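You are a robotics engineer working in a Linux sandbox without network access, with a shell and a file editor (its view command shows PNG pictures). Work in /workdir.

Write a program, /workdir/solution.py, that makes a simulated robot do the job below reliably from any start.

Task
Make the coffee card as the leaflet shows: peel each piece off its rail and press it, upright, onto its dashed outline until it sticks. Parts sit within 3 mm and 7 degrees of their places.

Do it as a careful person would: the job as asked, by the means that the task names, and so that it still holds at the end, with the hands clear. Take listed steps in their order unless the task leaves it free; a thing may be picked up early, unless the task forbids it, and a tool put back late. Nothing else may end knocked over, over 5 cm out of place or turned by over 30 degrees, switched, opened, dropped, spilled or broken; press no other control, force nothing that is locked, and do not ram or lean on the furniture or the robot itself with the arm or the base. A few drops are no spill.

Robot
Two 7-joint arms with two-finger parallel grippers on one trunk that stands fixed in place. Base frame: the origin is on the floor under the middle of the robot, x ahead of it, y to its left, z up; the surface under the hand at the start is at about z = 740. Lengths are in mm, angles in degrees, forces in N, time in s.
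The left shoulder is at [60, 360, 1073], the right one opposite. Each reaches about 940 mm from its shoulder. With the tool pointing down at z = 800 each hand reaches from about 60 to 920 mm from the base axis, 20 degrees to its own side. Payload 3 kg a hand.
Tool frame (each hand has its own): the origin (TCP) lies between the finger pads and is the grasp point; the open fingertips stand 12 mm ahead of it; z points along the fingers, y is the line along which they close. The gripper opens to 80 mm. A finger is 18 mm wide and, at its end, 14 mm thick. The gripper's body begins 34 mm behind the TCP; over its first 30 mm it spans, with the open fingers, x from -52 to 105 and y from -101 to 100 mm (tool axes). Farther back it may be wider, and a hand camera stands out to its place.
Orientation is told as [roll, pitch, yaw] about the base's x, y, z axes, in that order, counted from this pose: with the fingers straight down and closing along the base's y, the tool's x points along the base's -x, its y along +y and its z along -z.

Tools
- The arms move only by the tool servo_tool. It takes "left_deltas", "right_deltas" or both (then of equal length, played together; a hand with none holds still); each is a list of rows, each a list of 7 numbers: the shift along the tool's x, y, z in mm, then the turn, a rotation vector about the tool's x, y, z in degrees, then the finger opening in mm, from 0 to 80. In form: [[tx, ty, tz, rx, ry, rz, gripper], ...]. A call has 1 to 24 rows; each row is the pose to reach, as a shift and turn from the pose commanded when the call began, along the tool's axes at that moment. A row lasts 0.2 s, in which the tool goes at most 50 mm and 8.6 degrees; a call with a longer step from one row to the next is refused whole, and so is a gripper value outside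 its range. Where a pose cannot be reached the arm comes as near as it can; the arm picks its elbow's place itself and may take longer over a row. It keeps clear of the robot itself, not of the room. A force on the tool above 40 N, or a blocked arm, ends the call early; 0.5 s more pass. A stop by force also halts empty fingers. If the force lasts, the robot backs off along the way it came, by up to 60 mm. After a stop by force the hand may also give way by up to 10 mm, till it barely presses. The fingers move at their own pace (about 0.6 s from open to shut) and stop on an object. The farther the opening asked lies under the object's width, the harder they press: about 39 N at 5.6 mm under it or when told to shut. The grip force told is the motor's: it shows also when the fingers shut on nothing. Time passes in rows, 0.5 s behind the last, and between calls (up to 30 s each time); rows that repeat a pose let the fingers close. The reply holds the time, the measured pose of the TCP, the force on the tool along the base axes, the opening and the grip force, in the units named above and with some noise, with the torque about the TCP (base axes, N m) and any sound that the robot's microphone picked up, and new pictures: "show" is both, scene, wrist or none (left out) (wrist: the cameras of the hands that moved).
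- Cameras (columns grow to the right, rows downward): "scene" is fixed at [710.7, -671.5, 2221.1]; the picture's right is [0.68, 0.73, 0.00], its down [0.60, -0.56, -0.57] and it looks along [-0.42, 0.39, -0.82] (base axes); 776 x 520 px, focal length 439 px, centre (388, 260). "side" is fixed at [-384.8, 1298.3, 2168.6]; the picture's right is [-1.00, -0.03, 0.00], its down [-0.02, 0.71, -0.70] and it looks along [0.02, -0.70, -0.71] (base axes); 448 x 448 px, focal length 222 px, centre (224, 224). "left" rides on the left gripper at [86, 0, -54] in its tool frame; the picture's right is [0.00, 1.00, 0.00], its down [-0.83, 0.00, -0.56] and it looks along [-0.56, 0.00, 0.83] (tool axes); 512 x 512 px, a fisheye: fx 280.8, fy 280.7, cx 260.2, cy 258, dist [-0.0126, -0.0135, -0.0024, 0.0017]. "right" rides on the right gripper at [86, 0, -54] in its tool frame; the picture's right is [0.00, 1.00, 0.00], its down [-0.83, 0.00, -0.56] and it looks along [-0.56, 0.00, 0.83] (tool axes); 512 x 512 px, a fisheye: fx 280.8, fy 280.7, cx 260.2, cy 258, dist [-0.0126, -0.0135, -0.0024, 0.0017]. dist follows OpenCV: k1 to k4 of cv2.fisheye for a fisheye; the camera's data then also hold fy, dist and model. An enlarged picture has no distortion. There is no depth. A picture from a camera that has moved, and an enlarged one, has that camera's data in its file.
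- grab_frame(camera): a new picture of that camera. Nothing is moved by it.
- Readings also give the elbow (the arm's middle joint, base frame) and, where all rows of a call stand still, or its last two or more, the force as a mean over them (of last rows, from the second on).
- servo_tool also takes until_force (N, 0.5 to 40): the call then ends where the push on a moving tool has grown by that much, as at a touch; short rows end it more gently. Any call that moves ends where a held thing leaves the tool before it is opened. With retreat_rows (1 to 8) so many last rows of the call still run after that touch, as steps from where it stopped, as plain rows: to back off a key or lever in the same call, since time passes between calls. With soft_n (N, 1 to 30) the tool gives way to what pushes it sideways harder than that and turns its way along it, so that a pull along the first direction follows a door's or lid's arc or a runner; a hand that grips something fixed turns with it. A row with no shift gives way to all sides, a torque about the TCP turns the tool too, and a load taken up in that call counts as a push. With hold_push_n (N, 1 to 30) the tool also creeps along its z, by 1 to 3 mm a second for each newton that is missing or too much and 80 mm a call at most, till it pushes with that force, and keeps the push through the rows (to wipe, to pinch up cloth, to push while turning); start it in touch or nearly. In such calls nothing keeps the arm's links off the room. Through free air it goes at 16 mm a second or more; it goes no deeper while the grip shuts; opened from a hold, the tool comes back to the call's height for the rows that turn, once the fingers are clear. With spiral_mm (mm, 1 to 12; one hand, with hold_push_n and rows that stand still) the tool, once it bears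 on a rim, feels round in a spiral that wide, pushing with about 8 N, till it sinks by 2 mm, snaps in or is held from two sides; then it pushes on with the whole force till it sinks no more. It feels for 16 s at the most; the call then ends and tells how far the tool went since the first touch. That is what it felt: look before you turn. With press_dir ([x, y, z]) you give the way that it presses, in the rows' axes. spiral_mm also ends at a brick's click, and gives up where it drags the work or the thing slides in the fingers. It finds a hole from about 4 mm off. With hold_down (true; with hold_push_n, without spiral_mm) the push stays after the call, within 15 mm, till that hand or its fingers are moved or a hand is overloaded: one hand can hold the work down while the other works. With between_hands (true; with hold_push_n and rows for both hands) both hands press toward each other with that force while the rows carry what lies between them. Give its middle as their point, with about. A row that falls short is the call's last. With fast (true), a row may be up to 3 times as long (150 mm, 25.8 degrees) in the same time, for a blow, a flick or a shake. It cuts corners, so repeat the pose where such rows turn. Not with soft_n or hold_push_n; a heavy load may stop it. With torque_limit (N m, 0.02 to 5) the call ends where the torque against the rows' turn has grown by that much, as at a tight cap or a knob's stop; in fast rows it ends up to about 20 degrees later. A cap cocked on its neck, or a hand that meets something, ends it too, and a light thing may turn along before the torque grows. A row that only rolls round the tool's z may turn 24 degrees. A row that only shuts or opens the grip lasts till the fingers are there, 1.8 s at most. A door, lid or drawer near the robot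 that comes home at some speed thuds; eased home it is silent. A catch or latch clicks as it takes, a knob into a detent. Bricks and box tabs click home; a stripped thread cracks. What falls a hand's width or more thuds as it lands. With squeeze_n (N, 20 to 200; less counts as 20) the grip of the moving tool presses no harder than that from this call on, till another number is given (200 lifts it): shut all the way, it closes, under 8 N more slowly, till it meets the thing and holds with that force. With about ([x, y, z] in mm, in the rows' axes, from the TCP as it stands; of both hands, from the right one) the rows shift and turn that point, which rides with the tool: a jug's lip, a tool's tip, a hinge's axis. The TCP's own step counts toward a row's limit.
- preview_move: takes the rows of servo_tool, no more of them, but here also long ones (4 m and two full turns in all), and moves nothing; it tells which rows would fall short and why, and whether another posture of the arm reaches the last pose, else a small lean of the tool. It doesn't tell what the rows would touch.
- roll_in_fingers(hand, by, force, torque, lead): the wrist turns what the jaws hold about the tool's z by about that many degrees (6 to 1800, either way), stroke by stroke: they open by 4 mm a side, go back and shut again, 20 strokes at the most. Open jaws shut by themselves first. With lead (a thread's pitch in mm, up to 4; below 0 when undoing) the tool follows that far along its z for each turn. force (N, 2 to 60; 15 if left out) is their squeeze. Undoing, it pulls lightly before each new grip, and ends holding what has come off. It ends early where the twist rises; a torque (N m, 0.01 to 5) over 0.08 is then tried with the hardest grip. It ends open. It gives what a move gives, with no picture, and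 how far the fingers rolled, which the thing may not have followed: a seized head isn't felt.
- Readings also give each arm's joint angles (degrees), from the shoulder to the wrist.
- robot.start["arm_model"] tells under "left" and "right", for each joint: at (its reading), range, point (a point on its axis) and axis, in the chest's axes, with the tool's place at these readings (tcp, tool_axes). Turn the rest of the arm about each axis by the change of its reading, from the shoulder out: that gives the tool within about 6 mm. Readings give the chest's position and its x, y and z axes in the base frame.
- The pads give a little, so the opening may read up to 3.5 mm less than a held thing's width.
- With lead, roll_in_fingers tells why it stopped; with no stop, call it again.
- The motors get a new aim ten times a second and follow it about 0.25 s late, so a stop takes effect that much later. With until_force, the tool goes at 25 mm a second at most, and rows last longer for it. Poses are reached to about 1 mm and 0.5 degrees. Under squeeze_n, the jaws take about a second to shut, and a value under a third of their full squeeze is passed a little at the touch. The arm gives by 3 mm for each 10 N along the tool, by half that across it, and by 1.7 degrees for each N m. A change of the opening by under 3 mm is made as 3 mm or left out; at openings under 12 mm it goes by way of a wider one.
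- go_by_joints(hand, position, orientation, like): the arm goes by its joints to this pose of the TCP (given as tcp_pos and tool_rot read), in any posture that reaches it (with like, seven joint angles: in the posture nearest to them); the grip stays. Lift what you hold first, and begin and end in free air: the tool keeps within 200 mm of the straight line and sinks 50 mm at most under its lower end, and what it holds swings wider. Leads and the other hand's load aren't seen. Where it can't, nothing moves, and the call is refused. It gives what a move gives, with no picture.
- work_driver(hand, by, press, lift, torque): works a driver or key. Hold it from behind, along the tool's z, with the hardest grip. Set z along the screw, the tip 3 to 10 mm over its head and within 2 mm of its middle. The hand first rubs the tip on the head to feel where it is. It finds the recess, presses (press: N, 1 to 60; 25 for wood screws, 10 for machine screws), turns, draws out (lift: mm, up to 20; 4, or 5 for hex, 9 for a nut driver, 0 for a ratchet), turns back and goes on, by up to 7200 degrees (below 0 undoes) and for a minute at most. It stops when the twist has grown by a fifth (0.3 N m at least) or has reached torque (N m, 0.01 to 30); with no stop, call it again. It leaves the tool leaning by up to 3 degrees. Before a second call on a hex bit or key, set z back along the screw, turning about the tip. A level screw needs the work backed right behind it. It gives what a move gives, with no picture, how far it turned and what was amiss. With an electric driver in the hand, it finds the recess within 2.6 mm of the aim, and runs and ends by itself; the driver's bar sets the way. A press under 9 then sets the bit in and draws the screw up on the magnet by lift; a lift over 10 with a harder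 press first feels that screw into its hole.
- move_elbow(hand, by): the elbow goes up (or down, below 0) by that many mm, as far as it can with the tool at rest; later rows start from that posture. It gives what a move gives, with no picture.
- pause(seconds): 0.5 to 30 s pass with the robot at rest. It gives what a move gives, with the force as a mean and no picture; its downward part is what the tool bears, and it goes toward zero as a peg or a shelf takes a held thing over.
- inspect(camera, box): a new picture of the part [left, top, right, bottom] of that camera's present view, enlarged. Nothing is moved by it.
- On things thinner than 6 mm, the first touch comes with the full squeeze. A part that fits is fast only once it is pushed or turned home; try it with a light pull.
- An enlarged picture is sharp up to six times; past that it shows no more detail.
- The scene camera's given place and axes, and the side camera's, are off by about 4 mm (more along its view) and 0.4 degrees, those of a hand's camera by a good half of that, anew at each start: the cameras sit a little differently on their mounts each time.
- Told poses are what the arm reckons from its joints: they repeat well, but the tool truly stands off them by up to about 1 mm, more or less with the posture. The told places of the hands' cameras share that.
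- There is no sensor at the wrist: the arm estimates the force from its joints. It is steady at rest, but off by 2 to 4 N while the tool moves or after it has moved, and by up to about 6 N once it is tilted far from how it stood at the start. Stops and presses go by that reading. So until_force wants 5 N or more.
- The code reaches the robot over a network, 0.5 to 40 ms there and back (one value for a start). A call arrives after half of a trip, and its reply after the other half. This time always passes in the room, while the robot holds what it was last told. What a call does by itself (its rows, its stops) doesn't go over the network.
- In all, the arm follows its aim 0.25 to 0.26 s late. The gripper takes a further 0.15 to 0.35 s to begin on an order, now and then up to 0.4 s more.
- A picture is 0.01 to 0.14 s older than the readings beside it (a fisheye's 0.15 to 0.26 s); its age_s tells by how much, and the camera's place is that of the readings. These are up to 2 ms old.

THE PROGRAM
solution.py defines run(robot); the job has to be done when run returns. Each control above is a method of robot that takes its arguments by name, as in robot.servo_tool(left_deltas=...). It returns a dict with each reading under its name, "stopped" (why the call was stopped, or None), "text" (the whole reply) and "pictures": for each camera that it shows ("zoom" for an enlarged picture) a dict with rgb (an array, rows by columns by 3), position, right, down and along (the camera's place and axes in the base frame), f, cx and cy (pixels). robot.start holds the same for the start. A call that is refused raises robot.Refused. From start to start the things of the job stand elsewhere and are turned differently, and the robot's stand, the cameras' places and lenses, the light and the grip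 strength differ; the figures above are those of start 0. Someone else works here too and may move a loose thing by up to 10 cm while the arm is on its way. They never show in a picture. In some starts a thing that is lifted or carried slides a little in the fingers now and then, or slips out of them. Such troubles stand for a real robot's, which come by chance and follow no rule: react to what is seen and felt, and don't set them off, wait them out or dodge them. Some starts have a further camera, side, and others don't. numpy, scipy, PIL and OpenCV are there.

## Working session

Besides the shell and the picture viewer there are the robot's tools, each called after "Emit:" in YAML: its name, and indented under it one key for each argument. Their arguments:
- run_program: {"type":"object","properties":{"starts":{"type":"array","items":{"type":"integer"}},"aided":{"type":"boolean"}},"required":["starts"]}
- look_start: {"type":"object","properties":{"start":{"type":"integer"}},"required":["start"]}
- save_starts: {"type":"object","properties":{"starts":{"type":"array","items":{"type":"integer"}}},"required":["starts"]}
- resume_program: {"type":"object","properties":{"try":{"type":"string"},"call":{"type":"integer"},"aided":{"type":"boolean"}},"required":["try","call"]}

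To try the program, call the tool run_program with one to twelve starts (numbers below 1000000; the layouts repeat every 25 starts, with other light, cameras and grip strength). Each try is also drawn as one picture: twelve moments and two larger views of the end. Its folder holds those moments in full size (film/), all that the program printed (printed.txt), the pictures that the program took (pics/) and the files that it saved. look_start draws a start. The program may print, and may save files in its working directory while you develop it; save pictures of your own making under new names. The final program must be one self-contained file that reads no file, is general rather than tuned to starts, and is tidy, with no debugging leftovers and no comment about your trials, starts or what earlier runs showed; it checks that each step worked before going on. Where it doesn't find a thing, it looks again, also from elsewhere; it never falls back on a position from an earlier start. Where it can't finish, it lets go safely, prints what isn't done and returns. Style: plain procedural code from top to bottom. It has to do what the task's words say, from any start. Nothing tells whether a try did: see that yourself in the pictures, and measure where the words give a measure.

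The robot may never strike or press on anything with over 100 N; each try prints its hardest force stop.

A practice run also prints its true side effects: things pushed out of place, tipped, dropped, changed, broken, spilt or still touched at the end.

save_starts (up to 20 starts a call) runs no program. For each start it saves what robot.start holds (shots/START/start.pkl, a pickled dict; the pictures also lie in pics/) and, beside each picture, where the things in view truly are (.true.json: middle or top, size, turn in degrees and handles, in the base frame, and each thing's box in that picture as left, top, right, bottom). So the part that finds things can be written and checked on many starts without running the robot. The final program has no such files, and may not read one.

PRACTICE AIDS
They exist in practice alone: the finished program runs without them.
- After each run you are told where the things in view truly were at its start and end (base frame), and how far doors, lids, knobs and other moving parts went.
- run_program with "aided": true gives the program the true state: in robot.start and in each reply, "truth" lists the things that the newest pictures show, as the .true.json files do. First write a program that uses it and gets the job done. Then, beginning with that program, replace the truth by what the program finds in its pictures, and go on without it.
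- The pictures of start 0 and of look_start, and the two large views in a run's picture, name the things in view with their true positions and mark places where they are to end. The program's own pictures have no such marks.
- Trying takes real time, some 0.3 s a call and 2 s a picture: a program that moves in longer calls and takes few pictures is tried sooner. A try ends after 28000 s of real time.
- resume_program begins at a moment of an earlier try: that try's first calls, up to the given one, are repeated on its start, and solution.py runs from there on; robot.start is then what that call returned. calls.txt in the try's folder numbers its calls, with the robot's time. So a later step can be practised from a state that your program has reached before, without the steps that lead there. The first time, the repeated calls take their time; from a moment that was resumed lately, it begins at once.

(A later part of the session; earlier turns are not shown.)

```bash
cd /workdir && cp -r src src_106 && cat build.sh && sh build.sh && wc solution.py && awk 'length>120{print FILENAME": "FNR": "length}' solution.py && sed -n 1,330p solution.py
```

```text
cd /workdir
python3 - "$@" <<'PY'
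import sys
parts=['head','shapes','geo','match','things','arms','job']
s='\n\n\n'.join(open(f'src/{p}.py').read().strip('\n') for p in parts)+'\n'
open('main.py','w').write(s)
for x in sys.argv[1:]: s+=open(f'src/{x}.py').read()
open('solution.py','w').write(s)
PY
python3 -c "import solution"
 1025  6302 50058 solution.py
solution.py: 253: 121
"""Makes the coffee card: peels every piece off its rail and presses it onto its dashed outline."""
from itertools import product
from types import SimpleNamespace

import cv2
import numpy as np
from scipy.ndimage import map_coordinates
from scipy.optimize import minimize
from scipy.spatial.transform import Rotation


# ---------------------------------------------------------------- the pieces, in mm, anticlockwise

def ellipse(u, v, a, b):
    return [(u + a * np.cos(t), v + b * np.sin(t)) for t in np.linspace(0, 2 * np.pi, 49)]


def rectangle(a, b):
    return [(-a, -b), (a, -b), (a, b), (-a, b), (-a, -b)]


def mirrored(half):
    return half + [(-u, v) for u, v in half[::-1]]


CUP = [(-13, -14), (10.4, -14), (12, -13.6), (13.1, -12.4), (13.5, -10.6), (13.1, -8.2), (13.6, -6), (15.3, -3.3),
       (16.2, 1.1), (16, 4), (15.1, 6.3), (14.1, 7.5), (11.5, 9.4), (9.7, 12), (6.8, 13.2), (1.9, 13.9), (-3.8, 14),
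       (-9, 13.5), (-13, 12.3), (-14.2, 10.5), (-11.9, -2.7), (-12.2, -5.5), (-13.6, -7.4), (-15.6, -8.9),
       (-16.2, -11.3), (-15.2, -13.2), (-13, -14)]
HANDLE = [(6.6, -5.7), (8.5, -5.9), (10.5, -5.2), (12.3, -3.2), (13.5, -0.8), (13.9, 1.8), (13.2, 4.7), (11.9, 6.1),
          (10.4, 6.5), (8.6, 6)]
SAUCER = [(-13.8, -9.3), (-14.8, -11), (-13.8, -12.5), (11.1, -12.5), (12.1, -11), (11.1, -9.3), (-13.8, -9.3)]
CUP_PRINT = [(line, inset, 1, 1) for line, inset in (
    (ellipse(-1.75, 10.5, 11.05, 2.25), 0), ([(-12.7, 10.3), (-9.3, -9.3)], 0), ([(5.8, -9.3), (9.2, 10.3)], 0),
    (SAUCER, 0), (HANDLE, -1.1), (HANDLE, 1.1))]
STEAM = [(-2.5, -14.8), (2.5, -14.9), (3.9, -14.3), (5.7, -12.7), (7.2, -10.7), (7.8, -8.6), (7.6, -6.6), (6.1, -3.2),
         (5.6, -0.8), (5.8, 1.4), (6.9, 4.2), (6.9, 5.8), (6.3, 6.9), (3.4, 9.6), (2.6, 10.9), (1.6, 13.6), (0, 14.8),
         (-1.6, 14.8), (-3.3, 13.6), (-6, 8.3), (-7.3, 5), (-7.7, 1.1), (-7, -1.5), (-4.9, -5.6), (-4.4, -7),
         (-4.2, -9.2), (-4.7, -12.2), (-4.1, -13.8), (-2.5, -14.8)]
STEAM_PRINT = [(line, inset, 1, 1) for inset in (-0.87, 0.87) for line in (
    [(-0.8, 12), (-3.5, 7), (-4.7, 4), (-5, 1.5), (-4.2, -1), (-1.5, -5), (-0.4, -7.3), (-0.3, -9), (-1.8, -12)],
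    [(4.2, 5), (2.4, 3.3), (1.3, 1), (1.2, -0.8), (2, -2.8), (4.2, -5.8), (4.9, -8), (4.4, -10), (2.2, -12)])]
HEART = mirrored([(0, -6.1), (0.5, -5.9), (1.6, -4.2), (5, -1), (6.2, 0.6), (6.7, 2.4), (6.4, 3.8), (5.5, 5), (4, 6),
                  (2.5, 6.1), (1.1, 5.6), (0, 4.7)])
BANNER = mirrored([(0, -8), (30, -8), (26, 0), (30, 8), (0, 8)])


def kind(outline, thickness, tint=None, plain=(), yaws=((0, 0), (90, 100)), marks=(), ink=1, symmetric=False):
    """tint: log of red and blue over green, found at the plain spots; yaws: turns to grip it at, each with a cost."""
    outline = np.array(outline, float)
    return SimpleNamespace(outline=outline, half=np.abs(outline).max(0), thickness=thickness, tint=tint,
                           plain=np.array(plain, float), yaws=yaws, marks=marks, ink=ink,
                           swing=90 if symmetric else 180)


def cup_kind(tint):
    return kind(CUP, 3, tint, [(-8, -6), (4, -6), (-9, 6), (6, 6), (-2, 6.5)], marks=CUP_PRINT)


def panel_kind(tint):
    return kind(rectangle(84, 28), 2, tint, [(u, v) for u in range(-80, 81, 10) for v in (-25, 24)], [(0, 0)])


KINDS = {
    "card": kind(rectangle(89, 63.5), 1, ink=-1),
    "white panel": panel_kind((0.05, -0.06)),
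    "tan panel": panel_kind((0.17, -0.27)),
    "yellow cup": cup_kind((0.25, -1.22)),
    "teal cup": cup_kind((-0.86, -0.11)),
    "red cup": cup_kind((1.1, -0.12)),
    "banner": kind(BANNER, 3, (0.45, 0.04), [(u, v) for u in (-20, 0, 20) for v in (-5.5, 5.5)], symmetric=True),
    "oval": kind(ellipse(0, 0, 25, 13), 3, (0.44, -0.28), ellipse(0, 0, 21, 10), symmetric=True),
    "steam": kind(STEAM, 3, (0.08, -0.13), [(0, 7), (1, 9), (-1.5, 3), (-1.5, -1), (2, -7)],
                  [(90, 0), (0, 100)], STEAM_PRINT),
    "heart": kind(HEART, 3, (0.1, -0.07), [(0, 0), (-3, 2.5), (3, 2.5)], [(0, 0), (90, 4), (45, 100), (135, 100)]),
}

# The leaflet's order: each piece, what it goes on, and the middle of its dashed outline there.
LEAFLET = [
    ("white panel", "card", 0, -30.5), ("tan panel", "card", 0, 30.5),
    ("yellow cup", "white panel", 64.7, 5.5), ("teal cup", "white panel", 27.8, 5.5),
    ("red cup", "white panel", -65.1, 5.5),
    ("banner", "tan panel", -19.7, 11.5), ("oval", "white panel", -18.4, 5.5),
    ("steam", "tan panel", -66.6, -8.6), ("steam", "tan panel", 26.6, -8.6), ("steam", "tan panel", 63.6, -8.6),
    ("heart", "red cup", -1.8, -0.5), ("heart", "teal cup", -1.8, -0.5), ("heart", "yellow cup", -1.8, -0.5),
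]
# Where the fingertips still fit on the pieces that carry others, and at what turn.
BARE_SPOTS = {"white panel": ((-5, -25), 0), "tan panel": ((-25, -14), 0),
              "yellow cup": ((-2, 11), 90), "teal cup": ((-2, 11), 90), "red cup": ((-2, 11), 90)}
DASH_INSET = 0.8
TABLE_TOP = 740.0
BOARD = np.array([640.0, 280.0])
BOARD_HEIGHT = 11.0
RAIL_HEIGHT = 8.0
RAIL_WIDTH = 7.0
# From the middle of the card: how far to each side the rails begin, and a free place on the mat in front of it.
RAILS_FROM = 135.0
HALFWAY = np.array([50.0, -105.0, 0.0, 0.0])

# The robot. PAD is the outline of an open finger's pad as its camera sees it: ahead, sideways and above the TCP.
PAD = np.array([(7.6, 47.9, 5.6), (-9.6, 47.9, 5.6), (-9.7, 49.2, 5.6), (-7.1, 50.3, -11.4), (-6.4, 39.9, -11.9),
                (-2.5, 40.3, -12.9), (0.6, 41.5, -12.9), (2.5, 40.3, -12.9), (5.9, 40.5, -12.9), (9.4, 40.6, -10.4),
                (9.7, 40.6, -6.9), (7.1, 41, -2.9), (9.9, 40.6, -2.4), (7.2, 39.5, 5.6), (7.6, 47.9, 5.6)])
SIDES = {"left": 1, "right": -1}
POINTING_DOWN = np.diag([-1.0, 1.0, -1.0])
CAMERA_AXES = ("right", "down", "along")
TIP = 12.4
TIP_WIDTH = 17.0
REACH = 798.0
WRIST = 200.0

ATTEMPTS = 16
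HOVER = 25.0
GRIP_FORCE = 12.0
PRESS_FORCE, PRESS_DEPTH = 1.5, 1.2
SLIDE_DEPTH = 7.0
DAB_LIFT = 2.2
FAIR_FIT, GOOD_FIT, SURE_FIT = 0.28, 0.45, 0.68


# ---------------------------------------------------------------- geometry
# A pose is [x, y, z, turn] of a level face; u runs to its right and v to its top.

def turned(points, degrees):
    c, s = np.cos(np.radians(degrees)), np.sin(np.radians(degrees))
    return np.asarray(points, float) @ np.array([[c, s], [-s, c]])


def wrapped(degrees):
    return (degrees + 180.0) % 360.0 - 180.0


def on_face(pose, points):
    """Points (u, v) or (u, v, height) of a face, in the frame that its pose is given in."""
    points = np.asarray(points, float)
    heights = points[..., 2:].sum(-1, keepdims=True)
    return np.concatenate([turned(points[..., :2], pose[3]), heights], -1) + pose[:3]


def tipped(points, slope):
    """Points of a face that rises by these angles toward u and toward v."""
    points = on_face(np.zeros(4), points)
    return Rotation.from_rotvec([slope[1], -slope[0], 0], degrees=True).apply(points)


def compose(pose, offset):
    return np.r_[on_face(pose, offset[:3]), wrapped(pose[3] + offset[3])]


def relative(pose, other):
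    return np.r_[turned(other[:2] - pose[:2], -pose[3]), other[2] - pose[2], wrapped(other[3] - pose[3])]


def inverse(offset):
    return relative(offset, np.zeros(4))


def close_to(pose, other, distance, angle):
    return np.linalg.norm((pose - other)[:2]) < distance and abs(wrapped(pose[3] - other[3])) < angle


def sampled(line, inset=0.0):
    """Points half a millimetre apart along a polyline, and the normals to its right."""
    line = np.asarray(line, float).reshape(-1, 2)
    run = np.r_[0, np.cumsum(np.hypot(*np.diff(line, axis=0).T))]
    def at(s):
        return np.c_[np.interp(s, run, line[:, 0]), np.interp(s, run, line[:, 1])]
    s = np.arange(0.25, run[-1], 0.5)
    normals = turned(at(s + 0.4) - at(s - 0.4), -90)
    normals /= np.linalg.norm(normals, axis=1, keepdims=True)
    return at(s) - inset * normals, normals


def project(picture, points):
    rays = np.asarray(points, float) - picture["position"]
    x, y, z = (rays @ np.asarray(picture[axis]) for axis in ("right", "down", "along"))
    if picture.get("model") == "fisheye":
        radius = np.maximum(np.hypot(x, y), 1e-9)
        angle = np.arctan2(radius, z)
        gain = angle * np.polyval([*picture["dist"][::-1], 1.0], angle ** 2) / radius
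    else:
        gain = 1.0 / np.maximum(z, 1e-6)
    return np.stack([picture["cx"] + picture["f"] * x * gain,
                     picture["cy"] + picture.get("fy", picture["f"]) * y * gain], -1)


def seen_at(eye, points, height):
    """Where the sight lines from the eye through the points cross a level plane."""
    rays = points - eye
    return eye[:2] + rays[..., :2] * ((height - eye[2]) / rays[..., 2:])


# ---------------------------------------------------------------- matching edges and dashed lines
# A model is a set of points (u, v, height), each with its normal and two weights: for an edge between
# two colours, and for a drawn line (1 if dark, -1 if light).

def in_sight(picture, points):
    """False for points that the fingers, or the piece in them, hide."""
    clear = np.ones(points.shape[:-1], bool)
    for pose, low, high in picture.get("blind", ()):
        spot = turned(seen_at(picture["position"], points, pose[2]) - pose[:2], -pose[3])
        clear &= ((spot < low) | (spot > high)).any(-1)
    return clear


def colours_at(pictures, points):
    """The colours of a grid of points, each from the first picture that shows it, and which are shown."""
    colours = np.zeros(points.shape, np.float32)
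    shown = np.zeros(points.shape[:-1], bool)
    for picture in pictures:
        pixels = project(picture, points).astype(np.float32)
        fresh = ((pixels > 1) & (pixels < np.array(picture["rgb"].shape[1::-1]) - 2)).all(-1)
        fresh &= in_sight(picture, points) & ~shown
        smooth = cv2.GaussianBlur(picture["rgb"].astype(np.float32), (0, 0), 0.6)
        colours[fresh] = cv2.remap(smooth, pixels, None, cv2.INTER_CUBIC)[fresh].clip(0)
        shown |= fresh
    return colours, shown


def top_view(pictures, pose, half, scale):
    """The pictures laid out flat on a face, at scale pixels a millimetre and half pixels to each side."""
    u, v = np.meshgrid(*(np.arange(-h, h + 1) / scale for h in half))
    return colours_at(pictures, on_face(pose, np.stack([u, v], -1)))


def edge_field(view, covered, scale):
    """Edges and dark lines as doubled-angle vectors, the contrast around them, and where both hold."""
    width = max(0.3 * scale, 0.7)
    smooth = cv2.GaussianBlur(np.log(view + 30), (0, 0), width)
    du, dv = (cv2.Sobel(smooth, cv2.CV_32F, *order) * (scale / 8) for order in ((1, 0), (0, 1)))
    uu, uv, vv = (cv2.Sobel(smooth.sum(2), cv2.CV_32F, *order) * (scale ** 2 / 20)
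                  for order in ((2, 0), (1, 1), (0, 2)))
    slope = np.sqrt((du * du + dv * dv).sum(2)) + 1e-6
    field = np.dstack([(du * du - dv * dv).sum(2) / slope, (2 * du * dv).sum(2) / slope, uu - vv, 2 * uv])
    known = cv2.erode(covered.astype(np.uint8), np.ones((3, 3), np.uint8), iterations=int(3 * width) + 2)
    field *= known[..., None]
    energy = cv2.GaussianBlur((field ** 2).sum(2), (0, 0), 1.5 * width)
    grain = 2 * np.median(energy[known > 0]) if known.any() else 0.0
    return field, np.sqrt(energy + np.float32(grain + 1e-4))[..., None], known[..., None].astype(np.float32)


def values_at(image, pixels):
    return np.stack([map_coordinates(image[..., i], pixels.T[::-1], order=1) for i in range(image.shape[2])], -1)


def spread(limit, step):
    """Evenly spaced values such that all between -limit and limit lie within half a step of one."""
    count = max(int(np.ceil(2 * limit / step)), 1)
    return (np.arange(count) - (count - 1) / 2) * 2 * limit / count


def match(pictures, model_at, guess, reach, swing, depth, count=1):
    """Fits model_at(pose, eye) to pictures from one eye, within reach (mm), swing (degrees) and depth (mm) of the guess.

    Gives the best few fits as (score, pose); a score near 1 means that all visible edges agree.
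    """
    eye = np.asarray(pictures[0]["position"])

    def laid(model, offset):
        points = on_face(compose(guess, offset), model[:, :3])
        spots = turned(seen_at(eye, points, guess[2]) - guess[:2], -guess[3])
        angle = 2 * (np.arctan2(model[:, 4], model[:, 3]) + np.radians(offset[3]))
        direction = np.c_[np.cos(angle), np.sin(angle)]
        return spots, np.c_[direction * model[:, 5:6], direction * model[:, 6:]]

    def placed(u, v, rise, turn):
        """The offset from the guess of a model that is seen at (u, v) and lies rise higher on that sight line."""
        to_eye = relative(guess, np.r_[eye, 0])[:3] - [u, v, 0]
        return np.r_[np.array([u, v, 0]) + to_eye / to_eye[2] * np.clip(rise, -1.4 * depth, 1.4 * depth), turn]

    def agreement(field, model, values):
        spots, wanted = laid(model, placed(*values))
        return (values_at(field, spots * scale + half) * wanted).sum(1)

    model = model_at(guess, eye)
    size = np.abs(model[:, :2]).max()
    rise_step, turn_step = 1.4 * (eye[2] - guess[2]) / size, min(5.0, np.degrees(1.4 / size))
    trials = [(rise, turn) for rise in spread(depth, rise_step) for turn in spread(swing, turn_step)]
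    layouts = [laid(model, placed(0, 0, *trial)) for trial in trials]
    span = np.ceil(2 * np.max([np.abs(spots).max(0) for spots, _ in layouts], 0)).astype(int) + 4
    slack = np.ceil(2 * np.broadcast_to(reach, 2)).astype(int)
    fine = int(np.clip(450 // (span + slack).max(), 1, 4))
    scale, half = 2 * fine, (span + slack) * fine
    field, contrast, known = edge_field(*top_view(pictures, guess, half, scale), scale)
    level, sharp = field / contrast, field / np.sqrt(contrast)
    rough = np.ascontiguousarray(cv2.GaussianBlur(level, (0, 0), 0.3 * scale)[::fine, ::fine])

    best = np.full(2 * slack[::-1] + 1, -np.inf, np.float32)
    best_trial = np.zeros(best.shape, int)
    for index, (spots, wanted) in enumerate(layouts):
        template = np.zeros((*(2 * span[::-1] + 1), 4), np.float32)
        np.add.at(template, tuple((np.rint(2 * spots).astype(int) + span).T[::-1]), wanted)
        votes = cv2.matchTemplate(rough, template, cv2.TM_CCORR)
        best_trial[votes > best] = index
        best = np.maximum(best, votes)

    fits = []
    units = np.array([0.4, 0.4, min(rise_step, depth) / 3, turn_step / 3])
    options = dict(initial_simplex=np.eye(5)[:, 1:], xatol=0.05, fatol=0.1)
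    for _ in range(count):
        row, column = np.unravel_index(best.argmax(), best.shape)
        values = np.array([(column - slack[0]) / 2, (row - slack[1]) / 2, *trials[best_trial[row, column]]])
        cv2.circle(best, (int(column), int(row)), int(min(20, slack.max() // 2)), -1e9, -1)
        model = model_at(compose(guess, placed(*values)), eye)
        values += units * minimize(lambda k: -agreement(sharp, model, values + k * units).sum(), np.zeros(4),
                                   method="Nelder-Mead", options=options).x
        visible = values_at(known, laid(model, placed(*values))[0] * scale + half).sum()
        score = np.minimum(agreement(level, model, values), 1).sum() / max(visible, min(0.6 * len(model), 250))
        fits.append((score, compose(guess, placed(*values))))
    return sorted(fits, key=lambda fit: -fit[0])


# ---------------------------------------------------------------- finding the pieces

def new_piece(name, parent=None, slot=(0, 0)):
    """slot: where it belongs on its parent; offset: where it was last seen there, once it is laid down."""
    piece = SimpleNamespace(name=name, kind=KINDS[name], parent=parent, children=[], offset=None, stuck=False,
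                            slot=np.array([*slot, KINDS[name].thickness, 0.0]), slope=np.zeros(2))
    if parent:
        parent.children.append(piece)
    return piece


def pose_on_card(job, piece):
    """Where the card, or a piece on it, is expected; for a piece not yet laid down, its outline."""
    if piece.parent is None:
        return np.array([job.card_pose[0], job.card_pose[1], job.mat + piece.kind.thickness, job.card_pose[3]])
    return compose(pose_on_card(job, piece.parent), piece.slot if piece.offset is None else piece.offset)
```

```bash
cd /workdir && sed -n 330,690p solution.py
```

```text
def over_card(job, pose):
    return (np.abs(relative(job.card_pose, pose)[:2]) < job.card.kind.half + 5).all()


def by_the_rails(job, pose):
    return abs(relative(job.card_pose, pose)[0]) > RAILS_FROM


def floor_under(job, pose, points):
    """The height of the topmost of mat, card and stuck pieces under any of these points of a face."""
    tops = [job.mat]
    for piece in [job.card] + [piece for piece in job.pieces if piece.stuck]:
        top = pose_on_card(job, piece)
        if (np.abs(on_face(relative(top, pose), points)[:, :2]) < piece.kind.half).all(1).any():
            tops.append(top[2])
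    return max(tops)


def finger_floors(job, grasp, width):
    """The heights of what lies under the two fingertips when they are open for a piece of that width."""
    steps = np.linspace(-TIP_WIDTH / 2, TIP_WIDTH / 2, 7)
    tip = np.array([(x, y + (width + TIP_WIDTH) / 2) for x in steps for y in steps])
    return np.array([floor_under(job, grasp, tip * [1, side]) for side in (1, -1)])


def hemmed_in(job, piece, pose, grip):
    """Whether a stuck neighbour keeps a fingertip from getting down beside a piece that lies on the card."""
    return over_card(job, pose) and (finger_floors(job, compose(pose, grip.grasp), grip.width).max()
                                     > floor_under(job, pose, sampled(piece.kind.outline, 2.0)[0]) + 1.5)


def grips_on(piece):
    """The ways to pinch a piece: the fingertips' pose on it, its width there and a cost that favours its middle."""
    for yaw, cost in piece.kind.yaws:
        x, y = turned(sampled(piece.kind.outline)[0], -yaw).T
        for end in (0, -1, 1):
            shift = end * max(x.max() - 34, 6)
            span = y[np.abs(x - shift) < TIP_WIDTH / 2]
            spot = turned([shift, (span.max() + span.min()) / 2], yaw)
            for turn in (yaw, yaw - 180):
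                yield SimpleNamespace(name=(yaw, end), grasp=np.r_[spot, 0, turn], width=np.ptp(span),
                                      cost=cost + 200 * abs(end))


def strokes(line, inset=0.0, edge=1, ink=0):
    points, normals = sampled(line, inset)
    return np.c_[points, np.zeros(len(points)), normals, np.tile([edge, ink], (len(points), 1))]


def model_of(piece, pose, eye, leave_out=None):
    """A piece's edges as the eye sees them, with its print, its free outlines and the pieces on it."""
    rim = strokes(piece.kind.outline)
    facing = ((relative(pose, np.r_[eye, 0])[:2] - rim[:, :2]) * rim[:, 3:5]).sum(1) > 0.25 * (eye[2] - pose[2])
    parts = [rim, rim[facing] - [0, 0, piece.kind.thickness, 0, 0, 0, 0]]
    parts += [strokes(*mark) for mark in piece.kind.marks]
    for child in piece.children:
        if child is leave_out:
            continue
        if child.stuck:
            offset, part = child.offset, model_of(child, compose(pose, child.offset), eye, leave_out)
        else:
            offset, part = child.slot * [1, 1, 0, 1], strokes(child.kind.outline, DASH_INSET, 0, piece.kind.ink)
        parts.append(np.c_[on_face(offset, part[:, :3]), turned(part[:, 3:5], offset[3]), part[:, 5:]])
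    model = np.vstack(parts)
    return np.c_[tipped(model[:, :3], piece.slope), model[:, 3:]]


def looks_like(pictures, piece, pose):
    """Whether the face has the piece's colour and stands out, which a mere dashed outline doesn't."""
    around = sampled(piece.kind.outline, -2.0)[0]
    shades = []
    for points in (piece.kind.plain, around):
        colours, shown = colours_at(pictures, on_face(pose, tipped(points, piece.slope))[None])
        if not shown.any():
            return False
        shades.append(np.log(colours[shown] + 20))
    face, tint = np.median(shades[0], 0), piece.kind.tint
    return (np.linalg.norm(face[[0, 2]] - face[1] - tint) < max(0.4, 0.55 * np.hypot(*tint))
            and np.percentile(np.linalg.norm(shades[1] - face, axis=1), 70) > 0.25)


def fit(pictures, piece, guess, reach, swing, depth=0.0, count=1, leave_out=None):
    """The best fits of a piece near the guess as (score, pose); with depth, its apparent size sets its height."""
    return match(pictures, lambda pose, eye: model_of(piece, pose, eye, leave_out), guess, reach, swing, depth, count)


def find(pictures, piece, guess, reach, swing, depth=0.0, count=1, least=GOOD_FIT):
    """The poses of the fits that are good in shape and colour, the best first."""
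    return [pose for score, pose in fit(pictures, piece, guess, reach, swing, depth, count)
            if score > least and looks_like(pictures, piece, pose)]


def find_lying(picture, piece, guess):
    """The pose of a loose piece, or None. Where it leans on something and fits badly as level, its slope is set."""
    def fit_with(rises):
        piece.slope = np.degrees(rises / piece.kind.half.clip(14)).clip(-40, 40)
        return fit([picture], piece, guess, 14, min(700 / piece.kind.half[0], 20), depth=6)[0]

    score, pose = fit_with(np.zeros(2))
    if score < SURE_FIT:
        search = minimize(lambda rises: -fit_with(rises)[0], np.zeros(2), method="Nelder-Mead",
                          options=dict(initial_simplex=[(4, 0), (-2, 3.5), (-2, -3.5)], xatol=0.5, fatol=0.1))
        score, pose = fit_with(search.x * (-search.fun > score + 0.15))
    return pose if score > GOOD_FIT and looks_like([picture], piece, pose) else None


def track(picture, piece, guess, swing, least, leave_out=None):
    """The pose of a partly hidden piece, or None. Farther from the guess it has to fit clearly better."""
    near_score, near = fit([picture], piece, guess, 2.5, swing, count=3, leave_out=leave_out)[0]
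    far_score, far = fit([picture], piece, guess, 12, swing, count=3, leave_out=leave_out)[0]
    if far_score > max(near_score + 0.1, GOOD_FIT):
        return far
    return near if near_score > least else None


def brought_to(picture, pose, height):
    """A fitted pose, slid along its sight line to a height that is known better."""
    return np.r_[seen_at(picture["position"], pose[:3], height), height, pose[3]]


def find_board(picture, height):
    """The pose of the green board in a wide picture, and whether all of it is in view."""
    under = np.array([*picture["position"][:2], height, 0.0])
    view, shown = top_view([picture], under, (300, 300), 0.5)
    red, green, blue = np.log(view + 20).transpose(2, 0, 1)
    mask = shown & (green - red > 0.17) & (green > blue - 0.05)
    mask = cv2.morphologyEx(mask.astype(np.uint8), cv2.MORPH_OPEN, np.ones((3, 3), np.uint8))
    blobs = cv2.findContours(mask, cv2.RETR_EXTERNAL, cv2.CHAIN_APPROX_SIMPLE)[0]
    if not blobs or max(map(cv2.contourArea, blobs)) < 2000:
        return None, False
    middle, size, angle = cv2.minAreaRect(max(blobs, key=cv2.contourArea))
    angle += 90 * (size[0] < size[1])
    pose = compose(under, np.array([2 * (middle[0] - 300), 2 * (middle[1] - 300), 0, angle % 180 - 180]))
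    return pose, np.abs(2 * np.sort(size)[::-1] - BOARD).max() < 40


# ---------------------------------------------------------------- the arms
# A hand's pose is the point between its fingertips and its yaw. Lean tips the hand away from its camera;
# roll lifts one fingertip above the other.

def tool_axes(angles):
    return Rotation.from_euler("xyz", angles, degrees=True).as_matrix() @ POINTING_DOWN


def tool(job, hand):
    return np.array(job.reading[hand + "_tcp_pos"], float), tool_axes(job.reading[hand + "_tool_rot"])


def tips_of(position, axes):
    return np.r_[position + TIP * axes[:, 2], np.degrees(np.arctan2(-axes[0, 1], axes[1, 1]))]


def hand_pose(job, hand):
    return tips_of(*tool(job, hand))


def raised(pose, by):
    return pose + [0, 0, by, 0]


def at_height(pose, height):
    return raised(pose, height - pose[2])


def sag(lean, width=TIP_WIDTH):
    """How far the middle of a leaning fingertip stays above a support of that width."""
    return width / 2 * np.sin(np.radians(lean))


def play(job, hand, rows, **options):
    """Runs rows of six numbers; False if the call was stopped."""
    rows = [[*map(float, row), float(job.opening[hand])] for row in rows]
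    job.reading = job.robot.servo_tool(**{hand + "_deltas": rows}, **options)
    return not job.reading["stopped"]


def move(job, hand, pose, step=40.0, rest=1, **options):
    """Goes straight to a pose and stays there for some rows; False if it was stopped or fell short."""
    position, axes = job.aim[hand]
    goal = tool_axes([job.roll[hand], -job.lean[hand], pose[3]])
    way = pose[:3] - TIP * goal[:, 2] - position
    turn = Rotation.from_matrix(axes.T @ goal).as_rotvec(degrees=True)
    count = min(int(max(np.linalg.norm(way) / step, np.linalg.norm(turn) / 8)) + 1, 24 - rest)
    rows = [np.r_[axes.T @ way, turn] * min(k / count, 1) for k in range(1, count + rest + 1)]
    through = play(job, hand, rows, **options)

    # Rows count from the pose last commanded: keep track of it, and let the readings draw out what drifts.
    gone = tool(job, hand)[0] - position
    part = 1.0 if through else np.clip(gone @ way / (way @ way + 1e-9), 0, 1)
    miss = gone - part * way
    if np.linalg.norm(miss[:2]) > 5 + abs(miss[2]) / 3:
        job.aim[hand] = tool(job, hand)
        return False
    job.aim[hand] = (position + part * way + 0.25 * miss * (np.linalg.norm(miss) < 2.5),
                     axes @ Rotation.from_rotvec(part * turn, degrees=True).as_matrix())
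    return through


def move_to_height(job, hand, height, **options):
    """Goes straight up or down."""
    return move(job, hand, at_height(tips_of(*job.aim[hand]), height), **options)


def touch_down(job, hand, height):
    """Goes down gently to that height or until something is touched; True if it touched."""
    return not move_to_height(job, hand, height, step=1.2, rest=0, until_force=5.5)


def set_fingers(job, hand, opening):
    job.opening[hand] = min(opening, 80.0)
    play(job, hand, np.zeros((2, 6)))


def lift_clear(job, hand):
    """Rises straight up to where the fingertips pass over everything on the board."""
    if hand_pose(job, hand)[2] < job.mat + HOVER - 5:
        move_to_height(job, hand, job.mat + HOVER + 5, step=10.0)


def park(job, hand):
    if hand not in job.parked:
        lift_clear(job, hand)
        job.lean[hand] = 0.0
        move(job, hand, np.array([*job.shoulder[hand][:2] + [400, 120 * SIDES[hand]], job.mat + 250, 0]))
        job.parked.add(hand)


def travel(job, hand, pose, lean, step=40.0):
    """Takes a hand to a pose above the board, with the other hand out of the way."""
    for other in SIDES.keys() - {hand}:
        park(job, other)
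    job.parked.discard(hand)
    lift_clear(job, hand)
    job.lean[hand], job.mat = lean, job.mat_felt[hand]
    for _ in range(3):
        if move(job, hand, pose, step, rest=3) and np.linalg.norm((hand_pose(job, hand) - pose)[:3]) < 2:
            return True
        job.aim[hand] = tool(job, hand)
        if job.reading["stopped"]:
            break
    return False


def ways_to_reach(job, poses):
    """The ways for one hand to take all these poses, as (cost, hand, lean). Leaning reaches farther but grips worse."""
    for hand, side in SIDES.items():
        twist = max(abs(wrapped(pose[3] + 45 * side)) for pose in poses)
        for lean in range(16):
            back = WRIST * np.sin(np.radians(lean))
            spare = REACH - max(np.linalg.norm(pose[:2] - turned([back, 0], pose[3]) - job.shoulder[hand][:2])
                                for pose in poses)
            if spare > 0:
                yield lean ** 2 / 5 + max(twist - 60, 0) / 3 + max(8 - spare, 0) - spare / 100, hand, lean


# ---------------------------------------------------------------- the hand cameras

def pad_model(eye):
    parts = []
    for outline in (PAD, PAD * [1, -1, 1]):
        for start, end in zip(outline[:-1], outline[1:]):
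            along = np.diff(seen_at(eye, np.array([start, end]), 0.0), axis=0)[0]
            count = int(2 * np.linalg.norm(along))
            parts.append(np.c_[np.linspace(start, end, count, endpoint=False),
                               np.tile([*turned(along, 90), 1, 0], (count, 1))])
    return np.vstack(parts)


def calibrate(job, hand):
    """Works out where the hand's camera truly sits, from where it sees the pads of the open fingers."""
    picture = job.robot.grab_frame(camera=hand)["pictures"][hand]
    position, axes = tool(job, hand)
    mount = dict(picture, position=axes.T @ (picture["position"] - position),
                 **{axis: axes.T @ picture[axis] for axis in CAMERA_AXES})
    level = dict(mount, **{key: POINTING_DOWN @ mount[key] for key in ("position", *CAMERA_AXES)})
    score, pads = match([level], lambda pose, eye: pad_model(eye), np.zeros(4), 10, 0, 10)[0]
    job.mount[hand], job.mount_error[hand] = mount, POINTING_DOWN @ pads[:3]
    return score > GOOD_FIT


def take_picture(job, hand, points=None):
    """A picture from the hand's camera, enlarged around the points if there are any."""
    position, axes = tool(job, hand)
    error = axes @ job.mount_error[hand]
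    if points is None:
        picture = job.robot.grab_frame(camera=hand)["pictures"][hand]
    else:
        mount = job.mount[hand]
        pixels = project(dict(mount, position=position + axes @ mount["position"] - error,
                              **{axis: axes @ mount[axis] for axis in CAMERA_AXES}), points)
        size = min(mount["rgb"].shape[:2])
        low, high = pixels.min(0).clip(0, size), pixels.max(0).clip(0, size)
        half = max((high - low).max() / 2, size / 12)
        middle = ((low + high) / 2).clip(half, size - half)
        box = [int(edge) for edge in (*middle - half, *middle + half)]
        picture = job.robot.inspect(camera=hand, box=box)["pictures"]["zoom"]
    tips, gap = hand_pose(job, hand), job.reading[hand + "_finger_gap"] / 2 + 2
    blind = [(tips, (-13, gap), (1e4, 1e4)), (tips, (-13, -1e4), (1e4, -gap)), (tips, (100, -1e4), (1e4, 1e4))]
    return dict(picture, position=picture["position"] - error, blind=blind)


def corners(pose, half):
    return on_face(pose, rectangle(*half))


# ---------------------------------------------------------------- the job

def overlook(job, hand):
    """Brings the hand's camera high over the board, trying from several places. False if the board isn't seen."""
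    for elsewhere in ([0, 0], [0, 200], [0, -200], [-100, 0]):
        middle = job.board[:2] + elsewhere
        for _ in range(2):
            travel(job, hand, np.array([min(middle[0], 750) - 20, middle[1], job.mat + 310, 0]), 0.0)
            board, whole = find_board(take_picture(job, hand), job.mat)
            if board is None:
                break
            if whole and np.linalg.norm(board[:2] - middle) < 70:
                job.board = board
                return True
            middle = board[:2]
    return False


def survey(job, hand, aside=0.0):
    """Looks over the whole board for the card and for every piece that isn't stuck on yet. False without the card."""
    if not overlook(job, hand):
        return False
    if aside:
        travel(job, hand, hand_pose(job, hand) + [0, aside * SIDES[hand], 0, 0], 0.0)
    pictures = [take_picture(job, hand, corners(compose(job.board, np.r_[BOARD * [u, v], 0, 0]), BOARD / [5.6, 3.6]))
                for u in (0, -1 / 3, 1 / 3) for v in (-1 / 4, 1 / 4)]
    for reach, swing, least in ((40, 3, SURE_FIT), (110, 15, GOOD_FIT)):
        score, card = fit(pictures, job.card, raised(job.board, 1), reach, swing, depth=6, count=2)[0]
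        if score > least:
            job.card_pose = brought_to(pictures[0], card, job.mat + 1)
            names = {piece.name for piece in job.pieces if not piece.stuck}
            job.loose = {name: find_loose(job, pictures, name) for name in names}
            return True
    return False


def find_loose(job, pictures, name):
    """The poses of the loose pieces of one kind: upright as on their rails or, failing that, turned any way."""
    same = [piece for piece in job.pieces if piece.name == name]
    taken = [pose_on_card(job, piece) for piece in same if piece.stuck]
    piece, poses = same[-1], []
    guess = raised(job.board, RAIL_HEIGHT + piece.kind.thickness)
    for swing, depth, least in ((3, 2.5, SURE_FIT), (20, 8, SURE_FIT), (piece.kind.swing, 8, GOOD_FIT)):
        if len(taken + poses) < len(same):
            for pose in find(pictures, piece, guess, BOARD / 2, swing, depth, len(same) + 6, least):
                pose = brought_to(pictures[0], pose, guess[2])
                if all(np.linalg.norm((pose - other)[:2]) > 12 for other in taken + poses):
                    poses.append(pose)
    return poses[:len(same) - len(taken)]


def choose(job, piece, failed):
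    """Which loose piece to take for this outline, and by which grip, hand and lean. None if there is none.

    One astray on the card comes first, then a grip with room for the fingers; grips that have failed give way.
```

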